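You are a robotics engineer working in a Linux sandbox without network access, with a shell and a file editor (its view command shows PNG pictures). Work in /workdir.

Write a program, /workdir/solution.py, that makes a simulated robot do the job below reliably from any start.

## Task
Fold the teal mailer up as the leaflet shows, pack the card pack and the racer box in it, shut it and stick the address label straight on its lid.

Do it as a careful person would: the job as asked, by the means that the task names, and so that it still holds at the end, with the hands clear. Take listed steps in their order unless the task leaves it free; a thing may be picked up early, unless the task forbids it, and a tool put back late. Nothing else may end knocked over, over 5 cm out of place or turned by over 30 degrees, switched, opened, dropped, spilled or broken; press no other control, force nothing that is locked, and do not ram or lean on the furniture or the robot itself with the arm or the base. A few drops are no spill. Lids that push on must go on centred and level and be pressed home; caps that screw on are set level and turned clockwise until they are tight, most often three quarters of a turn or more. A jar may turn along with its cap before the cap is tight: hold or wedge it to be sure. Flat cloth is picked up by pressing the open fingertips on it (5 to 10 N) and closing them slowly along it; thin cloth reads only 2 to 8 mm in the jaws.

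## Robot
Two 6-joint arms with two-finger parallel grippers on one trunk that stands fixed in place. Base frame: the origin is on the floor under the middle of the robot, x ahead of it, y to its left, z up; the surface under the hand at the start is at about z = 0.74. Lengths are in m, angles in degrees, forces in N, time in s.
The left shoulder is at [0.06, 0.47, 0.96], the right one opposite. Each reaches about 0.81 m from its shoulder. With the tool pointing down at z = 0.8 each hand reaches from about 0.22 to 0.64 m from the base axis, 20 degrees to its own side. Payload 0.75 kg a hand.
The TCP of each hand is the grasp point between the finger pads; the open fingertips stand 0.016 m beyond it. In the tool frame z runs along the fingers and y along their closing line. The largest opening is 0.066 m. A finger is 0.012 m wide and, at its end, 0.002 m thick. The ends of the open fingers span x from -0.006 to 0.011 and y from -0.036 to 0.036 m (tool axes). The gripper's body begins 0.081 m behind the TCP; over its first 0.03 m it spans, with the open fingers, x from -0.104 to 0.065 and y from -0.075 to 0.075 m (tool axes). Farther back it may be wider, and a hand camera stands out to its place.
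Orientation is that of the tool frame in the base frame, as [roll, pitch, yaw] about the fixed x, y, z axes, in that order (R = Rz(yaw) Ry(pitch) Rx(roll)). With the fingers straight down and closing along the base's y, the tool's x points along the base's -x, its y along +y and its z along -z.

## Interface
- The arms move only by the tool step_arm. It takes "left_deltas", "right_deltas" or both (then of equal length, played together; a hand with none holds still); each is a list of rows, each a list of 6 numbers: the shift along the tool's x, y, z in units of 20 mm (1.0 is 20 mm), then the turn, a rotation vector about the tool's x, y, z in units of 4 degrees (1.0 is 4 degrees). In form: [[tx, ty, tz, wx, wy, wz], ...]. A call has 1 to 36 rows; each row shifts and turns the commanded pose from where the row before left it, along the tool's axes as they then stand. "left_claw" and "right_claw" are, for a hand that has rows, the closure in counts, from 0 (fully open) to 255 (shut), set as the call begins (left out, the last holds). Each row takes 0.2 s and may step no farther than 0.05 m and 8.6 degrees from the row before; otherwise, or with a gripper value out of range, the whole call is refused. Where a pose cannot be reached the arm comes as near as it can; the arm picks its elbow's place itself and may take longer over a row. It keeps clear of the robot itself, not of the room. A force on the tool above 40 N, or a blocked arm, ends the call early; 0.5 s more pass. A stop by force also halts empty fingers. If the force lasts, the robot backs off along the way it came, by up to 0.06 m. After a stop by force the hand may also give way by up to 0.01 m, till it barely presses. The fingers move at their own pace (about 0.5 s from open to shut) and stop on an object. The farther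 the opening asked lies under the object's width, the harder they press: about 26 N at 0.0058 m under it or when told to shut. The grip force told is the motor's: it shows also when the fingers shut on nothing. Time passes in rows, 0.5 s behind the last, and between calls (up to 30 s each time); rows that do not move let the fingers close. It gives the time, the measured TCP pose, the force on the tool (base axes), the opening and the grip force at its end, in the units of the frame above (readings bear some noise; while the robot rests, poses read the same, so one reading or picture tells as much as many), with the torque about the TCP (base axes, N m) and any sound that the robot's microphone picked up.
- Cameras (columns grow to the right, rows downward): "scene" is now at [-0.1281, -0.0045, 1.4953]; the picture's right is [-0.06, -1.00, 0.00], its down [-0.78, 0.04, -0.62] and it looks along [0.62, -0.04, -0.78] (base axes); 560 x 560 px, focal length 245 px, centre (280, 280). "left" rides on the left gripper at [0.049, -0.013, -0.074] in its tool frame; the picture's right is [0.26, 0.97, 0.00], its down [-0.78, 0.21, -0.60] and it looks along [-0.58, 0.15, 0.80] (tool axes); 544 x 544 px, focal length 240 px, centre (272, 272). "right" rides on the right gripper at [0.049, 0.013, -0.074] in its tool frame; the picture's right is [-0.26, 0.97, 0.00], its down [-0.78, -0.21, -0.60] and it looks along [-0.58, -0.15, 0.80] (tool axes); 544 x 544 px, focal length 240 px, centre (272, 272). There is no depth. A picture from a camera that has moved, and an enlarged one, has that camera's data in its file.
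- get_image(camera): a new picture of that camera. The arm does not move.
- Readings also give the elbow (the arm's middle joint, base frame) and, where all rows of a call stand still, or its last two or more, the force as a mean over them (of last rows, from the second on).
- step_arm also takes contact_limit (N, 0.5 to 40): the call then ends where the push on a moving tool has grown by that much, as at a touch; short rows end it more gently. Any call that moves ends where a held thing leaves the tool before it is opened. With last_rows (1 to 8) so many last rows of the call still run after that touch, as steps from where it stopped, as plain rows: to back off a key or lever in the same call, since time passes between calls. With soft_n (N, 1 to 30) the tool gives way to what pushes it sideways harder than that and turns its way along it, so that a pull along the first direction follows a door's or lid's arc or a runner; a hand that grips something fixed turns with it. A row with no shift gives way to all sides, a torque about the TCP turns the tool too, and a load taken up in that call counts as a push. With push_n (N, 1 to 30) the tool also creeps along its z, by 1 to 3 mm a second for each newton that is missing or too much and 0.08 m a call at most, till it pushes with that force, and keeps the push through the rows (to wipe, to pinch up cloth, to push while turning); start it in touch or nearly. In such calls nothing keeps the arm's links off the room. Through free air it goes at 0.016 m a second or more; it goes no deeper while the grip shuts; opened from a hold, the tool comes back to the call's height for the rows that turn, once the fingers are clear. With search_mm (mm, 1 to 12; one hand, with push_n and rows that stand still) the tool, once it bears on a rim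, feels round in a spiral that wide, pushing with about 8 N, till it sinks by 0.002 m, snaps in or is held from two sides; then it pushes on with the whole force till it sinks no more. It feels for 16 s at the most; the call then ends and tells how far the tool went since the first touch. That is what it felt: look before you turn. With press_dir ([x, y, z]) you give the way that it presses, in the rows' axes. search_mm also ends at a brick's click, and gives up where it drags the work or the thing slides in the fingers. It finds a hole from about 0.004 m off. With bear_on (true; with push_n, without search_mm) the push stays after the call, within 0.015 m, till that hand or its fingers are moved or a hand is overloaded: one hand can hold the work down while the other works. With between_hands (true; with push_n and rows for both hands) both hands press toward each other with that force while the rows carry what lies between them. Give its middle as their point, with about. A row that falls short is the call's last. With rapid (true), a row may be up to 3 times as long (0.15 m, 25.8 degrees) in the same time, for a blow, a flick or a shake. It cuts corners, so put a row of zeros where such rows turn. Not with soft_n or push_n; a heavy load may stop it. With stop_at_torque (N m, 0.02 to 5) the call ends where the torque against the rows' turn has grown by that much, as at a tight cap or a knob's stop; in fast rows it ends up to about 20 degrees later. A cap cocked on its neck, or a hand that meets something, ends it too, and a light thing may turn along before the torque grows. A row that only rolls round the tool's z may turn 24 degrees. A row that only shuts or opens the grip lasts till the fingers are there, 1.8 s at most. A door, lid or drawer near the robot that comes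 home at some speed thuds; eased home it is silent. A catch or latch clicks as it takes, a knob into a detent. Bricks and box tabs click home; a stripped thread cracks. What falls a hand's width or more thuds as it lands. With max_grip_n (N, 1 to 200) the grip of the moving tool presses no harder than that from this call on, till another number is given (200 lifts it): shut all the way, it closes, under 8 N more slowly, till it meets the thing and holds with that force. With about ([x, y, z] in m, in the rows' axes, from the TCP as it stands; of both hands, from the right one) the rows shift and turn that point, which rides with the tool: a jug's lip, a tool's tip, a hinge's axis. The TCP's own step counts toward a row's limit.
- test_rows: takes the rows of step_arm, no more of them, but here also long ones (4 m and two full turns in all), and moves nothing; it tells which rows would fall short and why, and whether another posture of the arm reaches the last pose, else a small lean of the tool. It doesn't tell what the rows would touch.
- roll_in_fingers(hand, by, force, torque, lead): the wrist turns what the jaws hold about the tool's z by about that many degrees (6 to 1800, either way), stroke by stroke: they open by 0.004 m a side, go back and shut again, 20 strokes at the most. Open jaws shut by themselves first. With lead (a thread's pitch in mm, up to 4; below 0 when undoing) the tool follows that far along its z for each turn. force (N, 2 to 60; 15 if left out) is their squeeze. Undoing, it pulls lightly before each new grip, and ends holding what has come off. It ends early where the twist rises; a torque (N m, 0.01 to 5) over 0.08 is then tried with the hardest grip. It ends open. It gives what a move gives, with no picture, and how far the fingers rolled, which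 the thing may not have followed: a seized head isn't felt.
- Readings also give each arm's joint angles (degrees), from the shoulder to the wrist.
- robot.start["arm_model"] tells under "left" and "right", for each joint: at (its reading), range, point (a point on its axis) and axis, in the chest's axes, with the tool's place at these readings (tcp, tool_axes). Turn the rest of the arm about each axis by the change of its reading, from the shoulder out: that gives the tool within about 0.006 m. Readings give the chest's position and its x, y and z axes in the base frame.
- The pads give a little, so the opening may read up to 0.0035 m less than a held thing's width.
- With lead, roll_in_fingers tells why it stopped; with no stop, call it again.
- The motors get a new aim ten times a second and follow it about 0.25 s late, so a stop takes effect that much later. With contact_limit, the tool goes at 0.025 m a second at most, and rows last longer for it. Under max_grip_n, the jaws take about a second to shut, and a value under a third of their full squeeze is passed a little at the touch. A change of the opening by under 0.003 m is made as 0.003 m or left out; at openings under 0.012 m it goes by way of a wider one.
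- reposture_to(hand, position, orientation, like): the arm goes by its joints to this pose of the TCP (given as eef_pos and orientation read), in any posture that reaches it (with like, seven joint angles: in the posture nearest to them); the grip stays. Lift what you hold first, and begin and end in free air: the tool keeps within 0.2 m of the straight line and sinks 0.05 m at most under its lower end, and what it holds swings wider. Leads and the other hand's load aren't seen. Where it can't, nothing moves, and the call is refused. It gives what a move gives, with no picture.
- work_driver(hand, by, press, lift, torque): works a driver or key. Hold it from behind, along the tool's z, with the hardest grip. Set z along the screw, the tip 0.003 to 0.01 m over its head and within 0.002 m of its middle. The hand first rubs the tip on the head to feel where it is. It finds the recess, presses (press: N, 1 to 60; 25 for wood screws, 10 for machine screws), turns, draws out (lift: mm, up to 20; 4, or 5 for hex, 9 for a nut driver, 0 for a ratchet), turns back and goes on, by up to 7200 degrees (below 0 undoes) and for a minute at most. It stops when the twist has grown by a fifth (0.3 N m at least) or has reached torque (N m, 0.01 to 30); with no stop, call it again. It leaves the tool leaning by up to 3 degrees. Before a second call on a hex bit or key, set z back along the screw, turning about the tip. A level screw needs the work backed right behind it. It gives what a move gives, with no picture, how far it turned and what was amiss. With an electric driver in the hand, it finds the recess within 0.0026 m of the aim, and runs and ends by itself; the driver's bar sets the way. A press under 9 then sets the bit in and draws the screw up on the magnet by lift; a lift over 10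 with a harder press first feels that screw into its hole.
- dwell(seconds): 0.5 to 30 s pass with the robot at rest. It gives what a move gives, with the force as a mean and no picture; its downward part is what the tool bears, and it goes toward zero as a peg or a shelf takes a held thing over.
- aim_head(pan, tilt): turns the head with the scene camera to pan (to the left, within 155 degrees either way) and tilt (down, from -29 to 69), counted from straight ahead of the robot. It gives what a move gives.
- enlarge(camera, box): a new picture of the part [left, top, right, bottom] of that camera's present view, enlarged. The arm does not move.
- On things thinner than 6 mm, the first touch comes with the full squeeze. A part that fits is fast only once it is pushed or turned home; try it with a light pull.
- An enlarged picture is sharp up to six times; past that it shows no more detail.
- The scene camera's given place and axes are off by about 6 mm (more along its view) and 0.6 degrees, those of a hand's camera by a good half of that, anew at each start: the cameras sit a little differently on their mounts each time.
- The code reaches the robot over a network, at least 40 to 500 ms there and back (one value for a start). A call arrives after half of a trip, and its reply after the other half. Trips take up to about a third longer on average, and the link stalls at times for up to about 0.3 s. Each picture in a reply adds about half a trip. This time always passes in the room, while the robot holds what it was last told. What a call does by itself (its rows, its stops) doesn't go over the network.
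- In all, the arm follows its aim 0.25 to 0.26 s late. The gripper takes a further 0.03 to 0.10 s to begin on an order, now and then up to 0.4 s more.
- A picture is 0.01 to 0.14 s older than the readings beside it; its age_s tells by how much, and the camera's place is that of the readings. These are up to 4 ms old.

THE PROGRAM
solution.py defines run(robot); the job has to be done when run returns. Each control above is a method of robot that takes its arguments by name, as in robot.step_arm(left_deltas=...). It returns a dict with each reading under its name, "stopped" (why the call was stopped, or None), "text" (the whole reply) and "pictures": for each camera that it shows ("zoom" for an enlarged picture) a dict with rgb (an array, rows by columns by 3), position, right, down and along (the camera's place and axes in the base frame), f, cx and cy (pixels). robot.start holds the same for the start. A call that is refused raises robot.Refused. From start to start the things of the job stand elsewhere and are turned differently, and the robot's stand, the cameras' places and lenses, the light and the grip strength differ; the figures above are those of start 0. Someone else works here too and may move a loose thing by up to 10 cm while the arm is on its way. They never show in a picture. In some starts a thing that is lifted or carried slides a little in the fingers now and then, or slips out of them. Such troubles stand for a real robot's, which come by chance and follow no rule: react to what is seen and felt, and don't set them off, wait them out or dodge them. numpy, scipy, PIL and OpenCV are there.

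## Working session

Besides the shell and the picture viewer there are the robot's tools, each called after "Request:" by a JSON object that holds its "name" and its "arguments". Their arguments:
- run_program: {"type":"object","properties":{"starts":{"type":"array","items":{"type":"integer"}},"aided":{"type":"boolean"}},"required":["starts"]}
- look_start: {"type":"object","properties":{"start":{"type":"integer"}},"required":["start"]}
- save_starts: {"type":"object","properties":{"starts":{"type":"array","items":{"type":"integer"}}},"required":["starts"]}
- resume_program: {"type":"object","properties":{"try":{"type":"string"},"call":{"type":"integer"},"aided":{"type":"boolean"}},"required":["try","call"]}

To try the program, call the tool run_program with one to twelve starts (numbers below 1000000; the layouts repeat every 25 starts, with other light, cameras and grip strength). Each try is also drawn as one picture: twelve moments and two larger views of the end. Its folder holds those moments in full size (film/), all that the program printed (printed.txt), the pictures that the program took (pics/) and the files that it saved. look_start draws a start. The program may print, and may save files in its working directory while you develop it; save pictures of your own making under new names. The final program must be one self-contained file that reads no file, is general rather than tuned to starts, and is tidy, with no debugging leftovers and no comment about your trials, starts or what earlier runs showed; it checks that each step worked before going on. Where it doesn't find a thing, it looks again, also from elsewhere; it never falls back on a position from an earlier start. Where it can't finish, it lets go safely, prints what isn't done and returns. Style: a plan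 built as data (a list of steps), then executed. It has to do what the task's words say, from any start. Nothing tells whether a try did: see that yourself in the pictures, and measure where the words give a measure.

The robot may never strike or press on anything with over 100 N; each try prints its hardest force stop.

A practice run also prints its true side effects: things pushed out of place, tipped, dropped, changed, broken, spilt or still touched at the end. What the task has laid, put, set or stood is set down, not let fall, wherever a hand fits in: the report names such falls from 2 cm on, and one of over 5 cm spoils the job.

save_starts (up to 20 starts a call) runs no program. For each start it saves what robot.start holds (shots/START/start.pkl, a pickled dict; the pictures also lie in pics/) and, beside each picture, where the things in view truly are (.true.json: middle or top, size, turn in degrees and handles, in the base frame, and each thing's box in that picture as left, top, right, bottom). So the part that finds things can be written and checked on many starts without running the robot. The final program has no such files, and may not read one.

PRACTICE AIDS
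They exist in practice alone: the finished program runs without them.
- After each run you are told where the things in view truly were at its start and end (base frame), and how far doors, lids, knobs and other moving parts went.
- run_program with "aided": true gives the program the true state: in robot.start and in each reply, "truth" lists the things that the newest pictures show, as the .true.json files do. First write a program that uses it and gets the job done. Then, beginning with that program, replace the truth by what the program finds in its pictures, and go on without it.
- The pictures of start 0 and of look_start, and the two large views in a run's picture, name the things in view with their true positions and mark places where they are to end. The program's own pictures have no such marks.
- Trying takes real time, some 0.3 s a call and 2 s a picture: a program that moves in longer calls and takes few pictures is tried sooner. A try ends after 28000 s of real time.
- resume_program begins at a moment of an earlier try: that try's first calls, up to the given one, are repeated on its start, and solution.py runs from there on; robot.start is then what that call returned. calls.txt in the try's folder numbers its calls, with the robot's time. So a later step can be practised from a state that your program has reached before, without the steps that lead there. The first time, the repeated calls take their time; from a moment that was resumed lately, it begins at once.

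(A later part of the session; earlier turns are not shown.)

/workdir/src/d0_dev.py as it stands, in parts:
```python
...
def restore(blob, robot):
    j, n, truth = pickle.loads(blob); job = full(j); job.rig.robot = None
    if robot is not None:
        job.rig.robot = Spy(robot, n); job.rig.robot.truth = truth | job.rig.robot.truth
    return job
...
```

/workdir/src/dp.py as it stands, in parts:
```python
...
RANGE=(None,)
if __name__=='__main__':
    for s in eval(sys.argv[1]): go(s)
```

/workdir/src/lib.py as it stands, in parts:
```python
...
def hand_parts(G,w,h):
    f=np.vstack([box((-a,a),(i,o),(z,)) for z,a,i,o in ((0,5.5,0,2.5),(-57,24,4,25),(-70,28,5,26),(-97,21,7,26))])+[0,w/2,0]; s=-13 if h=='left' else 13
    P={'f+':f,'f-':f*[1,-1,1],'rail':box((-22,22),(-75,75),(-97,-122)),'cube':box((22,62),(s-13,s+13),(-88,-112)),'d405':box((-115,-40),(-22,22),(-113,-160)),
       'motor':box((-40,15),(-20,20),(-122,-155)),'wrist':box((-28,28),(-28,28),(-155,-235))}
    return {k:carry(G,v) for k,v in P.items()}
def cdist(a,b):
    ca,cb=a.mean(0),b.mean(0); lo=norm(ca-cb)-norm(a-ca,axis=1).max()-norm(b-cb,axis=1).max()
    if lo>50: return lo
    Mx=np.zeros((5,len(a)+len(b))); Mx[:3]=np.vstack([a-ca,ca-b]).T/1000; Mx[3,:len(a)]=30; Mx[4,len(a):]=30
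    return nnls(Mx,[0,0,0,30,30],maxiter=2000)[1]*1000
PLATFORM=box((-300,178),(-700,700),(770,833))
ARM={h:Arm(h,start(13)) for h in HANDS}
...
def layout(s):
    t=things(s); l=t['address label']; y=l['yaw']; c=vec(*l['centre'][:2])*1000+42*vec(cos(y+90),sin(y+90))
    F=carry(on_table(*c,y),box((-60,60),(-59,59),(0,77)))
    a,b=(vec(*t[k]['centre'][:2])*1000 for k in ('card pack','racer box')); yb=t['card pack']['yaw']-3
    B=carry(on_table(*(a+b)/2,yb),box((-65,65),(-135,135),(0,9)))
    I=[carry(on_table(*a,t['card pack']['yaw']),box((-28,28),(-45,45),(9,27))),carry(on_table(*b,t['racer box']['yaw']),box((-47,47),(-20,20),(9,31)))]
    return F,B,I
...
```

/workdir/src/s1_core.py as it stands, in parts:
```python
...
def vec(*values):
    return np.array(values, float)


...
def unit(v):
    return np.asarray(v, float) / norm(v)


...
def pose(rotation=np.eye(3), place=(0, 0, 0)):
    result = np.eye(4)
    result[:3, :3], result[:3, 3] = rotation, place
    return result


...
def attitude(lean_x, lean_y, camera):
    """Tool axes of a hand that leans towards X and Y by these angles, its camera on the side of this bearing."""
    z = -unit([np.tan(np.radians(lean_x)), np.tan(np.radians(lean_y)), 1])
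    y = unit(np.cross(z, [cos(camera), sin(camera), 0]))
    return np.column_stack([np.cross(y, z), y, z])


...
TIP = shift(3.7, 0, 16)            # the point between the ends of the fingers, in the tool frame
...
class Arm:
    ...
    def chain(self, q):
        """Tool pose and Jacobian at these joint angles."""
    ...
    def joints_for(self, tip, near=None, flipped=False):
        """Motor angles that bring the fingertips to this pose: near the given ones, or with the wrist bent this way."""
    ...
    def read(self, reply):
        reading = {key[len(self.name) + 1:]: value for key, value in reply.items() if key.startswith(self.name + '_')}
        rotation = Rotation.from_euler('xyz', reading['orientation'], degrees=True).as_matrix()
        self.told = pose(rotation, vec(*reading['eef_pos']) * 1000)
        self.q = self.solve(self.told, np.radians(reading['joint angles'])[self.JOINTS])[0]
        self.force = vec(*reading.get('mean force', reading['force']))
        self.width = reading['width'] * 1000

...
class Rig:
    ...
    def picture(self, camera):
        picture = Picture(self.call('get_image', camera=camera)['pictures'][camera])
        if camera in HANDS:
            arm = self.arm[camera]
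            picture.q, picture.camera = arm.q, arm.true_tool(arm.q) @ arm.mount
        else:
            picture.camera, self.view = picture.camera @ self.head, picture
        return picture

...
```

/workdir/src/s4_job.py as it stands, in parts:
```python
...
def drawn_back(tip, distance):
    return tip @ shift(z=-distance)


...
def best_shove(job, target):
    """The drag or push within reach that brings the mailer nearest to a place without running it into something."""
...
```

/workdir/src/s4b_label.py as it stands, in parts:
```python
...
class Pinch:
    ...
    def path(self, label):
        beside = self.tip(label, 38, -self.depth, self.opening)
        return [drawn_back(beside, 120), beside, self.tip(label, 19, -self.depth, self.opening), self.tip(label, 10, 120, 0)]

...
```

```bash
cd /workdir; for r in 057 058 059 060 061 062; do echo R $r; cut -c1-150 runs/${r}_start13/log.txt | sed -E 's/\.([] ])/\1/g; s/ +/ /g; s/\[ /[/g' | grep -E "iw=|click|follow" | tail -14; done | head -90; ls src/old; ls runs/060_start13
```

```text
R 057
s16 liw=10 lwt=10 fw=90 rfe=-18 low=10 lbe=85 lfe=83 bw=78 at [429 -2 -7] tip [-1.5 225.8 -2.1] F [1 4 -6] w 66.1
s18 liw=15 fw=90 rfe=-18 lwt=30 low=6 lbe=85 lfe=83 bw=78 at [429 -5 -7] tip [-0.3 228.4 -0.8] F [0 4 -5] w 66.1
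s21 liw=9 fw=90 rfe=-18 lwt=23 low=56 lbe=85 lfe=87 bw=78 at [429 -5 -8] tip [1.5 211.2 -1 ] F [1 2 -5] w 0.0
s22 lwt=66 liw=23 low=90 lbe=96 lfe=90 fw=90 rfe=-18 bw=78 at [429 -5 -7] tip [5.1 197.7 -1.5] F [2 -0 6] w 65.7
s23 lwt=69 low=90 liw=52 lfe=90 lbe=96 fw=90 rfe=-18 bw=79 at [429 -5 -7] tip [5 201.7 -1.5] F [2 -0 5] w 56.2
s24 liw=72 low=88 lwt=68 lfe=89 lbe=89 fw=90 rfe=-18 bw=79 at [428 -5 -7] tip [5 207.2 -1.2] F [-5 7 5] w 44.5
s25 liw=92 low=89 lwt=63 lfe=89 lbe=89 fw=90 rfe=-18 bw=80 at [428 -5 -7] tip [1.8 96 25 ] F [-4 6 6] w 28.1
s26 liw=108 low=90 lwt=61 lfe=90 lbe=89 fw=91 rfe=-18 bw=80 at [428 -4 -6] tip [1.9 95.2 28.6] F [-0 -0 -10] w 17.9
s27 liw=117 low=90 lwt=58 lfe=90 lbe=90 fw=91 rfe=-18 bw=81 at [429 -4 -7] tip [0.8 94.9 31.5] F [-5 8 2] w 12.2
s28 liw=120 low=90 lwt=60 lfe=90 lbe=90 fw=91 rfe=-18 bw=81 at [429 -4 -7] tip [2 93.9 31.7] F [-4 6 2] w 8.4
s29 liw=110 low=90 lwt=56 lfe=90 lbe=89 fw=90 rfe=-18 bw=81 at [429 -4 -6] tip [2.9 100 31.9] F [1 -2 0] w 24.3
look [434 4 -7] fw=87? bw=81? lfe=84 lbe=88? low=51 lwt=37 liw=69 rfe=-18 rbe=-18? 
s30 lwt=37 liw=69 lfe=84 low=51 rfe=-18 at [434 4 -7] tip [-28.9 -285.4 230.6] F [9 3 -2] w 29.6
R 058
s18 liw=9 lwt=10 fw=90 rfe=-19 low=9 lbe=86 lfe=83 bw=92 at [424 -5 -8] tip [2.3 227.1 -2.1] F [1 3 -6] w 66.1
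s20 liw=15 fw=90 rfe=-19 lwt=27 low=6 lbe=86 lfe=83 bw=92 at [425 -7 -9] tip [-0.8 228.2 -0 ] F [0 4 -5] w 66.1
s23 liw=9 fw=90 rfe=-19 lwt=21 low=58 lbe=87 lfe=87 bw=90 at [425 -8 -10] tip [1.8 210.3 -1.6] F [4 -0 -5] w 0.0
s24 lwt=76 liw=14 low=89 lbe=90 lfe=90 fw=90 rfe=-19 bw=89 at [425 -8 -9] tip [6.3 197.1 -2 ] F [3 -2 6] w 66.1
s25 lwt=100 low=90 liw=20 lbe=90 lfe=90 fw=90 rfe=-19 bw=89 at [425 -8 -9] tip [6 198 -1.2] F [1 -2 7] w 56.2
s26 low=90 lwt=99 liw=42 lfe=90 lbe=90 fw=90 rfe=-19 bw=89 at [425 -7 -9] tip [4.8 203.3 -1.4] F [-4 6 4] w 44.5
s27 low=90 liw=58 lwt=99 lfe=90 lbe=90 fw=90 rfe=-19 bw=89 at [424 -7 -9] tip [0.5 98.4 22.2] F [-5 7 4] w 30.4
s28 liw=68 low=89 lwt=95 lfe=90 lbe=90 fw=91 rfe=-19 bw=89 at [423 -5 -8] tip [-0 94.5 25 ] F [-6 6 4] w 22.0
s29 liw=108 low=90 lwt=70 lfe=90 lbe=90 fw=90 rfe=-19 bw=89 at [424 -6 -8] tip [1.2 95 27.3] F [4 -8 -9] w 10.6
s30 liw=108 low=90 lwt=72 lfe=90 lbe=90 fw=91 rfe=-19 bw=88 at [425 -6 -9] tip [-0.2 94.4 27.9] F [6 -11 -3] w 8.4
s31 liw=102 low=90 lwt=77 lfe=90 lbe=90 fw=90 rfe=-19 bw=88 at [424 -6 -9] tip [0.9 102.5 28 ] F [-2 3 0] w 24.3
look [435 4 -9] fw=85? bw=88? lfe=90 lbe=90? low=90 lwt=79 liw=100? rfe=-19 rbe=-25 
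R 059
s13 riw=15 lfe=81 rwt=15 fw=89 row=4 lbe=85 rbe=84 rfe=85 bw=92 at [426 -4 -7] tip [-3.5 -227 -1 ] F [-2 -6 -6] w 66.1
s15 lfe=81 fw=89 rwt=11 riw=2 rfe=85 rbe=84 lbe=85 bw=92 at [427 -3 -7] tip [-9.9 -203.6 51.7] F [-1 -1 -6] w 65.7
s16 riw=2 rwt=11 lfe=81 fw=89 lbe=85 rfe=85 rbe=84 bw=92 at [427 -3 -7] tip [-8.6 -231.6 -16.3] F [0 1 4] w 65.7
R 060
s26 lfe=90 fw=91 liw=86 lwt=93 low=90 lbe=90 bw=91 at [380 108 0] tip [4.5 -246.4 109.5] F [9 5 -6] w 0.0
s27 lfe=90 fw=91 liw=86 lwt=93 low=90 lbe=90 bw=91 at [380 109 0] tip [3.1 -215.2 18.8] F [-7 -5 5] w 0.0
s28 riw=8 lfe=90 fw=90 rwt=8 liw=86 lwt=93 low=90 lbe=90 row=19 bw=91 rbe=86 at [381 112 1] tip [-0.4 -203.9 41 ] F [-0 0 -8] w 0.0
s29 riw=6 lfe=90 rwt=7 fw=90 liw=86 lwt=93 low=90 lbe=90 row=62 rbe=88 at [384 115 3] tip [2.2 -207.3 -0.8] F [-7 -12 2] w 0.0
s30 rwt=72 riw=12 row=90 lfe=90 rfe=90 fw=90 rbe=90 liw=86 lwt=93 low=90 rw=4 at [389 120 3] tip [-6.8 -198 -1.8] F [-5 -10 5] w 65.7
s31 rwt=99 row=90 rfe=90 riw=18 lfe=90 rbe=90 fw=90 liw=86 lwt=93 low=90 lbe=90 at [389 120 3] tip [-7 -198.4 -1.7] F [-4 -11 5] w 55
s32 rwt=99 row=90 rfe=90 riw=41 lfe=90 rbe=90 fw=90 liw=86 lwt=93 low=90 lbe=90 at [389 120 3] tip [-8.5 -200.9 -1.2] F [-5 -10 5] w 44
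s33 rfe=90 row=90 riw=60 rwt=99 lfe=90 rbe=90 fw=90 liw=86 lwt=93 low=90 lbe=90 at [388 120 3] tip [-13.3 -100.7 23.7] F [-4 -11 4] w 30
s34 rfe=90 riw=71 row=89 rwt=92 lfe=90 rbe=89 fw=90 liw=86 lwt=93 low=90 lbe=90 at [387 118 2] tip [-13.7 -95 27.5] F [-3 -8 5] w 20.9
s35 rfe=90 riw=94 row=89 rwt=77 lfe=90 rbe=90 fw=90 liw=86 lwt=93 low=90 lbe=90 at [387 117 2] tip [-13.7 -94.5 29.7] F [-5 -10 7] w 15.6
s36 rfe=90 riw=109 row=90 rwt=71 lfe=90 rbe=90 fw=89 liw=86 lwt=93 low=90 lbe=90 at [388 118 2] tip [-12.9 -93.9 29.9] F [-3 -4 10] w 8.7
s37 riw=109 row=90 rfe=90 rwt=70 lfe=90 rbe=90 fw=90 liw=86 lwt=93 low=90 lbe=90 at [388 118 2] tip [-10.8 -103.4 28.9] F [-5 -11 8] w 2
look [380 111 0] fw=90 bw=88? lfe=90 lbe=90 low=90 lwt=93 liw=86 rfe=90? rbe=90? row=90? rwt=70? riw=109? rw=4? 
s38 lwt=93 low=90 liw=86 lfe=90 lbe=90 fw=90 at [380 111 0] tip [-10.8 -372 234.2] F [7 2 -1] w 66.1
R 061
look [398 0 0] fw=90? bw=88? tf=71? lfe=90 lbe=90? low=90 lwt=93 liw=86? lw=84 rfe=87 rbe=90? row=52 rwt=54 riw=63 rw=3 ('c', array([-2., -18
s13 lfe=90 lwt=94 low=90 liw=87 rw=37 l=15 lw=83 lbe=90 riw=64 fw=90 tf=71 at [392 0 -2] tip [179.9 -50.1 5.3] F [-4 -10 5] w 0.0
s14 rw=19 lfe=90 lwt=94 low=90 liw=87 lbe=90 lw=83 riw=64 fw=90 rwt=55 rbe=88 at [385 -3 -5] tip [185.3 -93.8 -2.4] F [0 1 -6] w 0.0
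look [393 -1 -2] fw=90? bw=91? l=4? tf=71? lfe=90 lbe=90? low=90 lwt=92 liw=87? lw=83 rfe=86 rbe=88? row=50 rwt=55 riw=64 rw=18 ('c', array([-3
s15 riw=64 tf=116 rwt=55 row=50 rfe=88 l=5 rw=18 rbe=88 lw=83 fw=90 bw=91 at [394 -1 -2] tip [6.9 25 156 ] F [11 -11 4] w 40.7
s16 riw=64 tf=111 rwt=55 rw=17 row=50 rfe=88 rbe=88 l=20 lw=83 lwt=92 fw=90 at [394 -1 -2] tip [24.2 24.4 147.8] F [11 -11 3] w 41.0
s17 riw=69 tf=114 rwt=51 rw=-19 row=51 rfe=88 l=35 rbe=89 lw=87 lwt=92 fw=90 at [394 -1 -2] tip [7.9 24.5 135.1] F [8 -9 5] w 41.4
s18 riw=83 tf=117 rwt=37 rw=-40 l=46 row=52 rfe=90 rbe=93 lw=88 lwt=92 fw=90 at [394 -1 -2] tip [0.8 23.4 121.8] F [3 -2 12] w 42.2
s19 riw=95 tf=117 rwt=24 rw=-52 l=57 row=54 rfe=93 rbe=98 lw=88 lwt=92 fw=90 at [394 -1 -2] tip [-4.2 22 110.5] F [2 -2 13] w 42.2
s20 riw=85 tf=102 rwt=35 rw=-47 row=53 l=56 rfe=95 rbe=98 lw=88 fw=90 lwt=92 at [384 2 3] tip [1.4 22.6 108.9] F [10 -10 1] w 66.1
s21 riw=108 tf=90 rw=-56 rwt=11 l=67 row=56 rfe=100 rbe=103 lw=88 fw=90 lwt=92 at [384 2 4] tip [1.9 19.4 96.4] F [-6 15 27] w 66.1
s22 riw=110 rw=-60 tf=85 rwt=9 l=72 row=57 rfe=114 rbe=113 fw=90 lw=89 lwt=92 at [384 2 4] tip [0.4 19.4 91.3] F [3 2 36] w 66.1
look [362 14 7] fw=90? bw=91? l=41? tf=72? lfe=90 lbe=90? low=90 lwt=92 liw=87 lw=88 rfe=87 rbe=113? row=54 rwt=39 riw=78 rw=-31 ('c', array([
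s23 lw=88 rw=-31 rwt=39 lwt=92 riw=78 low=90 liw=87 row=54 rfe=87 at [362 14 7] tip [-29.1 -304.3 219.8] F [-8 -2 -3] w 0.0
R 062
look [369 18 0] fw=90? bw=91? l=10? tf=76 lfe=90 lbe=90 low=90 lwt=93 liw=86 lw=17 rfe=90? rbe=90? row=90? rwt=82 riw=97? rw=4 ('c', array([0
s16 lfe=90 lwt=93 low=90 liw=87 rw=35 lbe=90 l=22 rwt=88 lw=16 fw=90 rbe=90 at [363 16 -3] tip [172.9 -48.5 0.7] F [-3 -13 6] w 0.0
s17 rw=19 lfe=90 lwt=94 liw=87 low=90 lbe=90 rwt=89 lw=16 rbe=90 fw=90 row=90 at [354 13 -8] tip [176.1 -90 -3.8] F [0 0 -5] w 0.0
look [365 17 -1] fw=90? bw=91? l=11? tf=78 lfe=90 lbe=90 low=90 lwt=92 liw=87 lw=16 rfe=90? rbe=90? row=90? rwt=89 riw=90? rw=17 ('c', array([-
s18 rwt=89 tf=112 row=90 riw=90 rw=17 rfe=90 l=13 rbe=90 lw=16 lwt=92 fw=90 at [365 17 -1] tip [-2.7 24.1 152.4] F [1 -1 6] w 40.7
s19 rwt=89 tf=111 rw=13 row=90 riw=90 rfe=90 l=22 rbe=90 lw=16 lwt=92 fw=90 at [365 17 -1] tip [24 24.1 146.8] F [10 -10 2] w 41.0
s20 rwt=89 tf=113 rw=-21 row=90 riw=90 l=34 rfe=90 rbe=90 lw=15 lwt=92 fw=90 at [365 17 -1] tip [8.3 23.9 135.7] F [8 -9 4] w 41.4
s21 rwt=89 tf=115 rw=-49 row=90 riw=90 l=51 rfe=90 rbe=90 lwt=93 fw=90 at [365 17 -1] tip [-3.3 23.1 115.9] F [1 -2 10] w 41.4
s22 rwt=89 rw=-59 tf=111 row=90 riw=90 l=63 rfe=90 rbe=90 fw=90 lwt=95 lw=-7 at [365 17 -1] tip [-11.7 22.7 101.2] F [-0 -1 9] w 41.4
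s23 rwt=89 tf=87 rw=-58 row=90 riw=90 rfe=90 rbe=90 l=62 fw=90 lwt=95 lfe=90 at [364 17 -1] tip [-12.1 27.7 103.5] F [9 -9 -2] w 66.1
s24 rw=-72 rwt=89 tf=52 row=90 riw=90 fw=91 rfe=90 rbe=90 l=86 lfe=90 lwt=95 at [364 17 -1] tip [-23 28.5 72.6] F [-8 16 18] w 66.1
s25 rw=-72 rwt=89 tf=41 row=90 riw=90 fw=91 rfe=90 rbe=90 l=87 lfe=90 lwt=95 at [364 17 -1] tip [-23 28.6 71.4] F [-6 13 27] w 66.1
look [347 25 1] fw=91? bw=91? l=52 tf=66 lfe=90 lbe=90 low=90 lwt=95 liw=86 lw=-6 rfe=90? rbe=90? row=90 rwt=89 riw=90? rw=-40 ('c', array([-2
s26 lw=-6 lwt=95 rw=-40 low=90 liw=86 rwt=89 l=52 row=90 tf=66 at [347 25 1] tip [17.3 -314.1 222 ] F [-8 -2 -2] w 0.0
d0_dev.py
s1_core.py
s2_model.py
s2b_track.py
s2c_things.py
s3_cal.py
s4_job.py
calls.txt
ck_e2.pkl
ck_p1.pkl
ck_s1.pkl
ck_s2.pkl
film
film.png
log.txt
look00.pkl
look01.pkl
look02.pkl
look03.pkl
look04.pkl
pics
printed.txt
s00.png
s01.png
s02.png
s03.png
s04.png
s05.png
s06.png
s07.png
s08.png
s09.png
s10.png
s11.png
s12.png
s13.png
s14.png
s15.png
s16.png
s17.png
s18.png
s19.png
s20.png
s21.png
s22.png
s23.png
s24.png
s25.png
s26.png
s27.png
s28.png
s29.png
s30.png
s31.png
s32.png
s33.png
s34.png
s35.png
s36.png
s37.png
s38.png
solution.py
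```

```bash
cd /workdir; cat src/s2_model.py | sed -n 1,100p; cat src/s2b_track.py
```

```text
# ---------------------------------------------------------------- the mailer and how it is seen

CARD = 3.0


class Panel:
    """A convex piece of card, hinged to its parent along the side from its last corner to its first."""

    def __init__(self, parent, corners, creases=()):
        self.parent = parent
        self.corners = np.array(corners, float)
        sides = np.roll(self.corners, -1, 0) - self.corners
        normals = np.column_stack([sides[:, 1], -sides[:, 0]]) / norm(sides, axis=1)[:, None]
        self.normals = normals * np.sign(normals[0] @ (self.corners[0] - self.corners.mean(0)))
        self.bounds = (self.normals * self.corners).sum(1)
        self.hinge = np.r_[self.corners[0], CARD / 2]
        self.axis = np.cross(EZ, np.r_[self.normals[-1], 0])
        marks = [(*(self.corners[i] + side * share), *self.normals[i], i not in creases and i != len(sides) - 1)
                 for i, side in enumerate(sides) if norm(side) > 8
                 for share in np.linspace(0, 1, int(norm(side) / 5) + 3)[1:-1]]
        self.marks = np.array(marks)            # points on the outline: place, outward normal, whether it is cut


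def mailer_panels():
    def whole(half):
        return half + [(x, -y) for x, y in reversed(half)]

    panels = {
        'floor': Panel(None, whole([(-56.5, 93.2), (56.5, 93.2)]), (0, 1, 2)),
        'front wall': Panel('floor', whole([(-56.5, 90), (-121.4, 90)]), (0, 2)),
        'back wall': Panel('floor', whole([(56.5, 90), (121.4, 90)]), (0, 1, 2)),
        'lid': Panel('back wall', whole([(121.4, 82), (231.4, 82)]), (0, 1, 2)),
        'tuck flap': Panel('lid', whole([(231.4, 77.4), (273, 77.4), (281.3, 74.3), (287.1, 68.6), (291.3, 57)])),
    }
    ear = [(60, 90), (60.4, 138.3), (63, 142.5), (103.8, 142.5), (117.8, 116.3), (119.6, 90)]
    wing = [(125.8, 82), (127.1, 93), (132.2, 104), (140.1, 114), (153.1, 125.8), (171, 138.2), (206.1, 138.2),
            (225.5, 82)]
    for hand, side in SIDE.items():
        for name, parent, corners, creases in (
                ('front ear', 'front wall', [(-x, y) for x, y in ear], ()),
                ('back ear', 'back wall', ear, ()),
                ('outer wall', 'floor', [(-57.9, 93.2), (-57.9, 158.2), (57.9, 158.2), (57.9, 93.2)], (1,)),
                ('wall top', f'{hand} outer wall', [(-54, 158.2), (-54, 165), (54, 165), (54, 158.2)], (1,)),
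                ('inner wall', f'{hand} wall top', [(-54, 165), (-50.9, 228.7), (50.9, 228.7), (54, 165)], ()),
                ('wing', 'lid', wing, ())):
            panels[f'{hand} {name}'] = Panel(parent, [(x, y * side) for x, y in corners], creases)
    return panels


PANELS = mailer_panels()


class Mailer:
    """Where the mailer lies and how far each of its creases is folded."""

    def __init__(self, x, y, yaw, angles=None):
        self.place = vec(x, y, yaw)
        self.angles = dict.fromkeys(PANELS, 0.0) | (angles or {})

    @property
    def frame(self):
        return on_table(*self.place)

    def changed(self, move=(0, 0, 0), angles=None):
        return Mailer(*(self.place + move), self.angles | (angles or {}))

    def frames(self):
        frames = {None: self.frame}
        for name, panel in PANELS.items():
            frames[name] = frames[panel.parent] @ about(panel.hinge, panel.axis, self.angles[name])
        return np.array([frames[name] for name in PANELS])

    def spot(self, panel, point):
        """Where a point, given as it lies on the flat blank, has gone with its panel."""
        return carry(self.frames()[list(PANELS).index(panel)], point)

    def holds(self, point):
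        return (np.abs(carry(inv(self.frame), point)[:2]) < (56, 86)).all()

    def footprint(self):
        """Corners of each panel in the world."""
        return [carry(frame, np.c_[panel.corners, np.zeros(len(panel.corners))])
                for frame, panel in zip(self.frames(), PANELS.values())]

    def depth(self, eye, rays):
        """How many ray lengths from the eye each ray meets a face of the card."""
        nearest = np.full(len(rays), np.inf)
        for frame, panel in zip(self.frames(), PANELS.values()):
            origin, way = (eye - frame[:3, 3]) @ frame[:3, :3], rays @ frame[:3, :3]
            reach = (CARD * (origin[2] > 0) - origin[2]) / np.where(np.abs(way[:, 2]) < 1e-9, 1e-9, way[:, 2])
            spots = origin[:2] + way[:, :2] * reach[:, None]
            inside = (spots @ panel.normals.T < panel.bounds + 0.3).all(1) & (reach > 0)
            nearest = np.where(inside, np.minimum(nearest, reach), nearest)
        return nearest


class Outline:
    """The points of a mailer's outline that a picture should show as an edge of its teal faces."""


SIDE_PARTS = ('outer wall', 'wall top', 'inner wall')
HIDDEN_PARTS = ('front ear', 'back ear', 'wall top', 'inner wall')


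def with_descendants(name):
    return [name] + [each for child, panel in PANELS.items() if panel.parent == name for each in with_descendants(child)]


def cover(mailer, pictures):
    """By how many pixels teal outweighs plain background where the pictures should show the mailer."""
    footprint, total = mailer.footprint(), 0.0
    ends = np.cumsum([len(corners) for corners in footprint])
    for picture in pictures:
        mask = np.zeros(picture.evidence.shape, np.uint8)
        pixels = (np.clip(picture.pixels(np.vstack(footprint)), -2000, 2000) * 8).astype(np.int32)
        for corners in np.split(pixels, ends[:-1]):
            cv2.fillConvexPoly(mask, corners, 1, shift=4)
        total += 4 * np.vdot(mask, picture.evidence)
    return total


def agreement(mailer, pictures, only=None):
    """How many points of the outline are seen where they should be, less a share of those that are not."""
    frames, total = mailer.frames(), 0.0
    for picture in pictures:
        outline = Outline(mailer, picture, only).search(4)
        total += np.exp(-(outline.misfit(frames) / 2.5) ** 2).sum() - 0.3 * len(outline.found)
    return total


def climb(mailer, pictures):
    """Shift and turn the mailer, in ever smaller steps, onto the teal in the pictures."""
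    score = cover(mailer, pictures)
    for size in (32, 16, 8, 4, 2):
        for _ in range(12):
            others = [mailer.changed(way * step) for way in (1, -1) for step in np.diag([size, size, size / 3])]
            scores = [cover(other, pictures) for other in others]
            if max(scores) <= score:
                break
            mailer, score = others[np.argmax(scores)], max(scores)
    return mailer


def scan_crease(mailer, pictures, name, closely):
    """Try a crease at all angles. It stays near its present one unless the pictures speak for another."""
    now = mailer.angles[name]
    angles = np.r_[now + vec(0, -2, 2, -5, 5), np.arange(-30, 93 if name == 'lid' else 125, 4 if closely else 8)]
    others = [mailer.changed(angles={name: angle}) for angle in angles]
    scores = vec(*(cover(other, pictures) for other in others))
    scores += (60 if closely else 400) * np.exp(-((angles - now) / 8) ** 2)
    if closely:
        for i in np.flatnonzero(scores > scores.max() - 1000):
            scores[i] += 40 * (agreement(others[i], pictures, with_descendants(name)) + 100)
    return others[scores.argmax()]


def scan_side(mailer, pictures, hand):
    """Try the three creases of a side flap together."""
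    names = [f'{hand} {part}' for part in SIDE_PARTS]
    others = [mailer] + [mailer.changed(angles=dict(zip(names, angles)))
                         for angles in itertools.product(range(0, 91, 15), range(0, 91, 18), range(0, 109, 18))]
    scores = vec(*(cover(other, pictures) for other in others))
    scores[0] += 400
    return others[scores.argmax()]


def refine(mailer, pictures, creases, reaches=(7, 4, 3)):
    """Fit the mailer's place and these creases to the edges in the pictures."""
    def varied(x):
        return mailer.changed(x[:3], {name: mailer.angles[name] + change for name, change in zip(creases, x[3:])})

    def residuals(x):
        frames = varied(x).frames()
        return np.concatenate([outline.misfit(frames) for outline in outlines])

    for reach in reaches:
        outlines = [Outline(mailer, picture).search(reach) for picture in pictures]
        if sum(outline.found.sum() for outline in outlines) < 40:
            raise Setback('the mailer is not in view')
        mailer = varied(robust_fit(residuals, 3 + len(creases), max(0.8, reach / 4), [8, 8, 3] + [2] * len(creases))[0])
        mailer.angles['lid'] = min(mailer.angles['lid'], 91)
    return mailer


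def loose_creases(mailer):
    """The creases that can move: a side wall that stands hides and holds its ears, and they hold the long walls."""
    held = [name for hand in HANDS if mailer.angles[f'{hand} outer wall'] > 80
            for name in ('floor', 'front wall', 'back wall', *(f'{hand} {part}' for part in HIDDEN_PARTS))]
    return [name for name in list(PANELS)[1:] if name not in held]


def track(mailer, pictures, doubtful=()):
    """Find the mailer anew, starting from how it should be. The doubtful creases may be far from that."""
    guess = mailer
    for _ in range(3):
        mailer = before = climb(mailer, pictures)
        for name in loose_creases(mailer):
            mailer = scan_crease(mailer, pictures, name, False)
        for hand in HANDS:
            if 15 < mailer.angles[f'{hand} outer wall'] <= 80 or mailer.angles[f'{hand} outer wall'] < before.angles[f'{hand} outer wall']:
                mailer = scan_side(mailer, pictures, hand)
        if mailer.angles == before.angles:
            break
    mailer = refine(mailer, pictures, loose_creases(mailer))
    for name in loose_creases(mailer):
        if name in doubtful or abs(mailer.angles[name] - guess.angles[name]) > 6:
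            mailer = scan_crease(mailer, pictures, name, True)
    return refine(mailer, pictures, loose_creases(mailer))


def quality(mailer, pictures):
    """The share of the outline that is seen where it should be, leaving out what the dark robot hides."""
    frames, seen, due = mailer.frames(), 0, 1
    for picture in pictures:
        outline = Outline(mailer, picture).search(4)
        inside = outline.expected - 3 * outline.normal
        hidden = (Picture.sample(picture.tint, inside) < 0.2) & (Picture.sample(picture.light, inside) < picture.dim)
        seen, due = seen + (np.abs(outline.misfit(frames)) < 2).sum(), due + (~hidden | outline.found).sum()
    return seen / due


def rove(mailer, pictures):
    """The best of many places round the one where the mailer was."""
    moves = itertools.product(range(-120, 121, 40), range(-120, 121, 40), range(-60, 61, 15))
    return max(map(mailer.changed, moves), key=lambda other: cover(other, pictures))
```

```bash
cd /workdir; cat src/mont.py; grep -n -E "^ *(34[89]|35[0-9]|36[0-9])[ :.]" runs/077_start7/calls.txt | cut -c1-90 | head -5; ls runs/077_start7/pics | grep png | sed -n 60,100p | tr '\n' ' '
```

```text
import sys,cv2,numpy as np,glob,os
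# mont.py run cols size names...
run=sorted(glob.glob('/workdir/runs/*'),key=os.path.getmtime)[-1] if sys.argv[1]=='-' else glob.glob(f'/workdir/runs/{sys.argv[1]}_*')[0]
cols,size=int(sys.argv[2]),int(sys.argv[3])
fs=[f for n in sys.argv[4:] for f in sorted(glob.glob(f'{run}/{n}.png')+glob.glob(f'{run}/{n}.jpg'))]
ims=[]
for f in fs:
    im=cv2.imread(f); im=cv2.resize(im,(size,size),interpolation=cv2.INTER_AREA if size<im.shape[0] else cv2.INTER_CUBIC)
    cv2.putText(im,os.path.basename(f)[:-4],(3,14),0,0.5,(0,255,255),1); ims.append(im)
while len(ims)%cols: ims.append(np.zeros_like(ims[0]))
cv2.imwrite('/workdir/v/a.png',np.vstack([np.hstack(ims[i:i+cols]) for i in range(0,len(ims),cols)])); print(run,len(fs))
348:348 763.6 s enlarge
349:349 767.5 s step_arm
350:350 768.0 s enlarge
351:351 769.8 s step_arm
352:352 772.0 s step_arm
175_zoom.png 183_zoom.png 184_left.png 185_right.png 187_zoom.png 199_zoom.png 200_left.png 201_right.png 203_zoom.png 215_zoom.png 216_left.png 217_right.png 220_zoom.png 223_zoom.png 238_zoom.png 249_zoom.png 250_left.png 251_right.png 254_zoom.png 265_zoom.png 266_left.png 267_right.png 269_zoom.png 285_zoom.png 287_zoom.png 290_zoom.png 292_zoom.png 294_zoom.png 297_zoom.png 300_zoom.png 301_left.png 302_right.png 304_zoom.png 307_zoom.png 315_zoom.png 326_zoom.png 327_left.png 328_right.png 330_zoom.png 343_zoom.png 344_left.png 
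```

```bash
cd /workdir; cat > src/pv.py <<'E'
import sys,cv2,numpy as np,glob,os
# pv.py run cols size calls...   (call numbers of enlarge / get_image)
run=sorted(glob.glob(f'/workdir/runs/{sys.argv[1]}*'))[0]; cols,size=int(sys.argv[2]),int(sys.argv[3])
calls=[l.split() for l in open(run+'/calls.txt') if l.split() and l.split()[0].isdigit()]
pc=[int(c[0]) for c in calls if c[3] in('enlarge','get_image')]
fs=[f for f in sorted(glob.glob(run+'/pics/*.png'),key=lambda f:int(os.path.basename(f).split('_')[0])) if not os.path.basename(f).startswith('000')]
m=dict(zip(pc[::-1],fs[::-1]))
def pic(run_call): return m[run_call]
if __name__=='__main__':
    ims=[]
    for a in sys.argv[4:]:
        crop=None
        if ':' in a: a,crop=a.split(':'); crop=list(map(float,crop.split(',')))
        n=min(m,key=lambda k:abs(k-int(a))); im=cv2.imread(m[n])
        if crop: h=len(im); x,y,r=[int(v*h) for v in crop]; im=im[max(0,y-r):y+r,max(0,x-r):x+r]
        im=cv2.resize(im,(size,size),interpolation=cv2.INTER_AREA if size<im.shape[0] else cv2.INTER_CUBIC)
        cv2.putText(im,f'{n} '+os.path.basename(m[n])[:-4].split('_')[1],(3,14),0,0.5,(0,255,255),1); ims.append(im)
    while len(ims)%cols: ims.append(np.zeros_like(ims[0]))
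    cv2.imwrite('/workdir/v/a.png',np.vstack([np.hstack(ims[i:i+cols]) for i in range(0,len(ims),cols)])); print(len(pc),len(fs))
E
python3 src/pv.py 077_start7 3 400 348 350 354 356 365 381
```

```text
181 181
```

View /workdir/v/a.png

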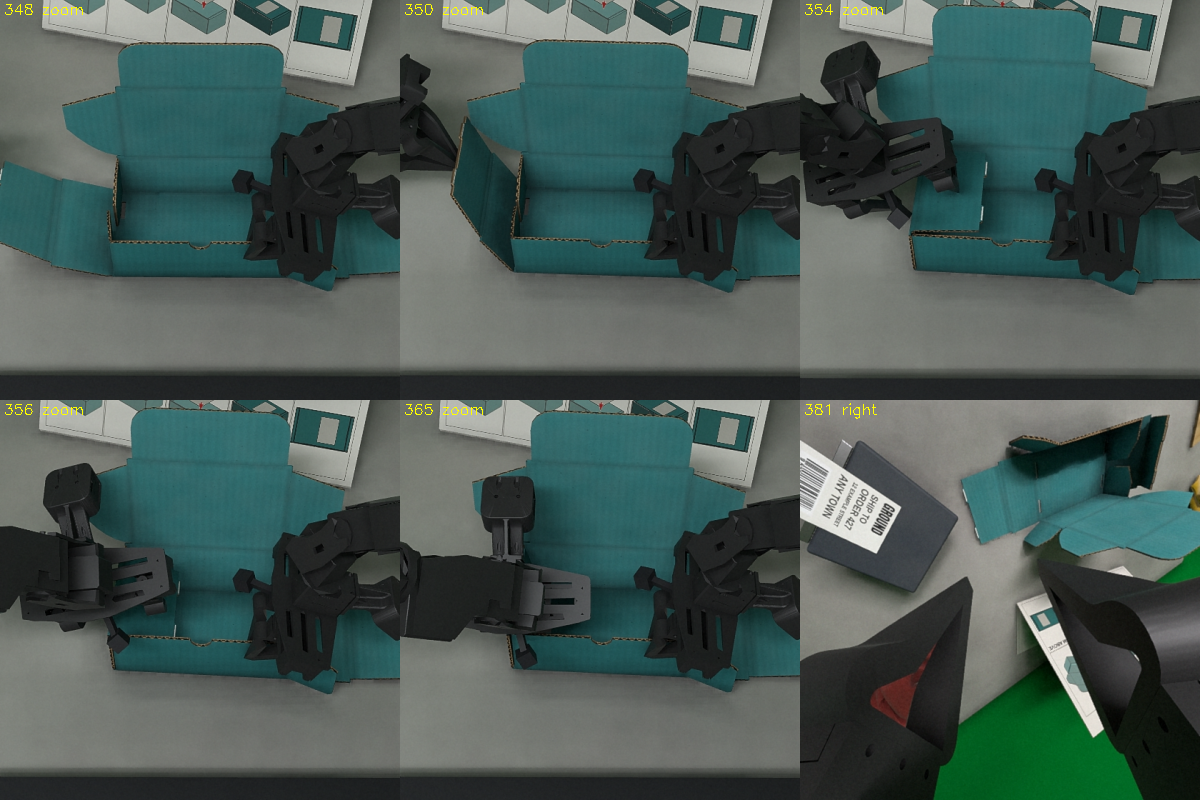

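```bash
cd /workdir; grep -n -A32 "^def roll_side" runs/060_start13/solution.py | cut -c1-190; grep -n -B2 -A3 click runs/060_start13/log.txt | cut -c1-170| sed -E 's/\.([] ])/\1/g; s/ +/ /g; s/\[ /[/g'; grep -n -B4 -A3 click runs/062_start13/log.txt | cut -c1-170| sed -E 's/\.([] ])/\1/g; s/ +/ /g; s/\[ /[/g'
```

```text
983:def roll_side(job, hand):
984-    """Push the side flap over with the inner finger, and close the fingers on the doubled wall."""
985-    rig, side = job.rig, SIDE[hand]
986-    inward = -side * job.mailer.frame[:3, 1]
987-    rig.move({hand: shift(*(-OPEN / 2 * cos(50) * inward - OPEN / 2 * sin(50) * EZ)) @ rig.arm[hand].goal})
988-    rig.grip(hand, OPEN)
989-    push_side(job, hand, OPEN, (60, 22, 16, 44, 3, 50), (86, 22, 16, 44, 1, 42), (86, 42, 24, 44, 0, 32),
990-              (86, 62, 34, 44, 0, 24), stride=7)
991-    push_side(job, hand, 56, (86, 62, 34, 44, 0, 24), (88, 76, 46, 44, 0, 17), stride=6)
992-    push_side(job, hand, 44, (88, 76, 46, 44, 0, 17), (90, 82, 58, 44, 0, 11), stride=6)
993-
994-    def astride(width, lean, level):
995-        return pose(job.axes(*side_attitude(lean, side)), carry(job.mailer.frame, (4, side * (94.7 - width / 2), level)))
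996-
997-    for width, lean in ((30, 8), (18, 3), (12, 0)):
998-        rig.move({hand: astride(width, lean, 28)}, stride=4, width={hand: width}, force={hand: inward - 3 * EZ}, rest=3)
999-        job.say(hand, 'floor', side * EY)  # dev
1000-    rig.grip(hand, 0)
1001-    job.say(hand, 'floor', side * EY)  # dev
1002-    rig.grip(hand, 24)
1003-    job.say(hand, 'floor', side * EY)  # dev
1004-    rig.move({hand: astride(36, 0, 32)}, width={hand: OPEN})
1005-    job.leave(hand)
1006-    let_go(job, OTHER[hand])
1007-
1008-
1009-SIDE_PARTS = ('outer wall', 'wall top', 'inner wall')
1010-END = {'back': 1, 'front': -1}
1011-WORKPLACE = vec(415, 0, -12)
1012-
1013-
1014-# ---- dev layer
1015-import pickle, os, time
14-s12 liw=104 low=90 lfe=90 lwt=76 lbe=90 rfe=-12 fw=89 bw=88 at [429 -6 -9] tip [-1.9 94.7 25.7] F [-5 8 7] w 8.4
15-s13 liw=100 low=90 lfe=90 lwt=79 lbe=90 rfe=-12 fw=89 bw=88 at [429 -6 -9] tip [-2 102.9 25.6] F [-0 0 0] w 24.3
16:NOTE 357 heard : click, click
17:look [427 -5 -9] fw=90? bw=88? lfe=90 lbe=90? low=90? lwt=80 liw=99? rfe=-12 rbe=-25 heard: click, click
18-== checkpoint s1 call 369 t 671.2
19-s14 lwt=87 liw=93 low=90 lfe=90 lbe=90 fw=90 bw=88 at [427 -5 -9] tip [-1.3 89 70.6] F [-4 3 17] w 0.0
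20-s15 lwt=94 liw=86 low=90 lfe=90 lbe=90 fw=90 bw=88 at [427 -5 -9] tip [-1.3 88.3 69.9] F [-7 7 24] w 0.0
1-look [380 111 0] fw=90 bw=88? lfe=90 lbe=90 low=90 lwt=93 liw=86 rfe=90? rbe=90? row=90? rwt=70? riw=109? rw=4? 
2-s00 riw=108 row=90 rwt=72 rfe=90 rbe=90 lfe=90 fw=90 liw=86 lwt=93 low=90 rw=4 at [379 111 -1] tip [4.8 -94 33.3] F [4 11 -4] w 8.7
3:NOTE 507 heard : click, click
4-s01 row=90 riw=99 rfe=90 rbe=90 lfe=90 rwt=81 fw=90 liw=86 lwt=93 low=90 lbe=90 at [379 111 -1] tip [2 -94.8 6.2] F [-1 -3 16] w 8.7
5-s02 riw=98 row=90 rwt=81 rfe=90 rbe=90 lfe=90 fw=90 liw=86 lwt=93 low=90 lbe=90 at [379 112 0] tip [5.5 -98 22.5] F [2 3 -6] w 25.8
6-s03 rwt=81 row=90 riw=98 rfe=90 rbe=90 rw=4 fw=90 bw=89 at [381 112 0] tip [-2.3 -89.6 69.6] F [-4 -6 16] w 0.0
7-s04 rwt=81 row=90 riw=98 rfe=90 rbe=90 rw=4 fw=90 bw=89 at [381 112 0] tip [-2.2 -89.7 69.6] F [1 1 25] w 0.0
8:look [381 112 0] fw=90 bw=89? lfe=90 lbe=90 low=90 lwt=93 liw=86 rfe=90? rbe=90? row=90? rwt=82? riw=98? rw=4? heard: click, click
9-== checkpoint p2 call 538 t 912.2
10-look [370 18 0] fw=90? bw=89? lfe=90 lbe=90 low=90 lwt=93 liw=86 rfe=90? rbe=90? row=90? rwt=82 riw=97? rw=4 
11-== checkpoint m call 562 t 945.6
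```

```bash
cd /workdir; grep -E "^(STOP|trouble)" runs/077_start19/log.txt | head -6 | cut -c1-200; sed -n 112,120p runs/077_start19/calls.txt | tr '\n' ';'; sed -n 205,211p runs/077_start19/calls.txt | tr '\n' ';';  cat > /tmp/t.py <<'E'
exec(open('/workdir/src/lib.py').read())
import pickle
F,B,I=layout(19)
for ck,tg in ((110,'back ear'),(203,'back ear')):
    j=restore(open(f'/workdir/runs/077_start19/ck_{ck}.pkl','rb').read(),None)
    h,st,way,w,n=best_shove(j,j.places[tg])
    print(j.obstacles[0][0].round().tolist(), F[:, :3].round().tolist() if ck==110 else '')
    for t in [drawn_back(way[0],110)]+way:
        H=hand_parts(t,0,h); print(t[:3,3].round(),{k:round(cdist(v,F)) for k,v in H.items() if cdist(v,F)<30},{k:round(cdist(v,PLATFORM)) for k,v in H.items() if cdist(v,PLATFORM)<30})
E
cd src; OFFLINE=1 python3 /tmp/t.py; grep -n -A16 "^def hand_parts" lib.py
```

```text
STOP 118 stopped in row 5 (right hand): the force on the tool passed its limit at 43 N (the readings are from after the
trouble {'right': (array([ 27.,  35., 101.,   7.,  44.,  23.]), (np.float64(102.67033661773064), np.float64(3.753725718267699)))}
STOP 134 stopped in row 4 (right hand): the force on the tool passed its limit at 47 N (the readings are from after the
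trouble {'right': (array([ 27.,  36., 100.,   7.,  45.,  24.]), (np.float64(99.91581692183749), np.float64(4.214943361208159)))}
STOP 209 stopped in row 8 (right hand): the force on the tool passed its limit at 40 N (the readings are from after the
trouble {'right': (array([ 34.,  24., 128.,  20.,  43.,  14.]), (np.float64(34.41783819046917), np.float64(4.963093233915896)))}
112 208.6 s enlarge;113 210.6 s step_arm;114 211.6 s step_arm;115 212.6 s step_arm;116 213.6 s step_arm;117 214.8 s step_arm;118 216.3 s step_arm;119 218.3 s step_arm;120 220.1 s step_arm;205 334.9 s enlarge;206 336.9 s step_arm;207 337.9 s step_arm;208 339.2 s step_arm;209 341.3 s step_arm;210 343.3 s step_arm;211 345.1 s step_arm;[[316.0, -329.0], [286.0, -443.0], [400.0, -473.0], [431.0, -359.0]] [[320.0, -324.0, 740.0], [320.0, -324.0, 817.0], [434.0, -354.0, 740.0], [434.0, -354.0, 817.0], [289.0, -440.0, 740.0], [289.0, -440.0, 817.0], [403.0, -470.0, 740.0], [403.0, -470.0, 817.0]]
[ 427. -275.  850.] {} {}
[ 427. -265.  740.] {'rail': 13} {}
[ 428. -258.  740.] {'rail': 14} {}
[ 437. -244.  740.] {'rail': 25} {}
[ 445. -231.  740.] {} {}
[ 453. -217.  740.] {} {}
[ 460. -203.  740.] {} {}
[ 466. -188.  740.] {} {}
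[ 471. -173.  740.] {} {}
[[316.0, -329.0], [286.0, -443.0], [400.0, -473.0], [431.0, -359.0]] 
[ 271. -291.  847.] {} {}
[ 242. -282.  741.] {'rail': 21, 'd405': 21} {'cube': 29}
[ 250. -282.  741.] {'f-': 26, 'rail': 14, 'd405': 22} {}
[ 255. -283.  741.] {'f-': 22, 'rail': 10, 'd405': 23} {}
[ 259. -284.  741.] {'f-': 17, 'rail': 7, 'd405': 23} {}
[ 263. -285.  741.] {'f-': 13, 'rail': 6, 'd405': 23} {}
[ 268. -286.  741.] {'f-': 9, 'rail': 6, 'd405': 23} {}
[ 272. -287.  741.] {'f-': 5, 'rail': 6, 'd405': 23} {}
[ 276. -287.  741.] {'f-': 3, 'rail': 6, 'd405': 23} {}
11:def hand_parts(G,w,h):
12-    f=np.vstack([box((-a,a),(i,o),(z,)) for z,a,i,o in ((0,5.5,0,2.5),(-57,24,4,25),(-70,28,5,26),(-97,21,7,26))])+[0,w/2,0]; s=-13 if h=='left' else 13
13-    P={'f+':f,'f-':f*[1,-1,1],'rail':box((-22,22),(-75,75),(-97,-122)),'cube':box((22,62),(s-13,s+13),(-88,-112)),'d405':box((-115,-40),(-22,22),(-113,-160)),
14-       'motor':box((-40,15),(-20,20),(-122,-155)),'wrist':box((-28,28),(-28,28),(-155,-235))}
15-    return {k:carry(G,v) for k,v in P.items()}
16-def cdist(a,b):
17-    ca,cb=a.mean(0),b.mean(0); lo=norm(ca-cb)-norm(a-ca,axis=1).max()-norm(b-cb,axis=1).max()
18-    if lo>50: return lo
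19-    Mx=np.zeros((5,len(a)+len(b))); Mx[:3]=np.vstack([a-ca,ca-b]).T/1000; Mx[3,:len(a)]=30; Mx[4,len(a):]=30
20-    return nnls(Mx,[0,0,0,30,30],maxiter=2000)[1]*1000
21-PLATFORM=box((-300,178),(-700,700),(770,833))
22-ARM={h:Arm(h,start(13)) for h in HANDS}
23-def short(n): return ''.join(x[0] for x in n.split()) if ' ' in n else n
24-def gaps(m,hands,extra={},thr=12,ik=True):
25-    Pm=mailer_parts(m); H={h:hand_parts(G,w,h) for h,(G,w) in hands.items()}; out={}
26-    for h,(G,w) in hands.items():
27-        if ik:
```

```bash
cd /workdir/src; cat > /tmp/t.py <<'E'
exec(open('/workdir/src/lib.py').read())
for h,p,d in (('right',(427,-258),(0.5,0.87)),('right',(242,-282),(1,0)),('left',(315,204),(1,0)),('left',(290,164),(1,0)),('right',(283,-18),(1,0)),('right',(438,-162),(-.45,.89)),('left',(353,223),(1,-.1))):
    a=ARM[h]; d=unit(vec(*d,0)); o=[]
    for lean in (-10,0,10,20,30):
        t=pose(attitude(lean*d[0],lean*d[1],180),(*p,740))
        try: q=a.joints_for(t)
        except Setback: o.append('  -  '); continue
        f,J=a.chain(q); r=(f@TIP)[:3,3]-f[:3,3]; J=J[:3]+np.cross(J[3:].T,r).T; C=J/a.STIFFNESS@J.T
        o.append(f'{(C[2]@d)/C[2,2]:.2f}')
    print(h,p,o,round(C[2,2],2))
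E
OFFLINE=1 python3 /tmp/t.py
```

```text
right (427, -258) ['0.80', '0.73', '0.58', '0.42', '0.28'] 1.28
right (242, -282) ['0.96', '1.00', '0.72', '0.32', '0.01'] 0.57
left (315, 204) ['0.71', '0.69', '0.54', '0.34', '0.17'] 1.01
left (290, 164) ['0.59', '0.57', '0.45', '0.28', '0.13'] 1.08
right (283, -18) ['0.34', '0.29', '0.20', '0.10', '0.02'] 1.85
right (438, -162) ['0.20', '0.15', '0.08', '0.00', '-0.07'] 1.72
left (353, 223) ['0.85', '0.78', '0.61', '0.42', '0.25'] 1.08
```

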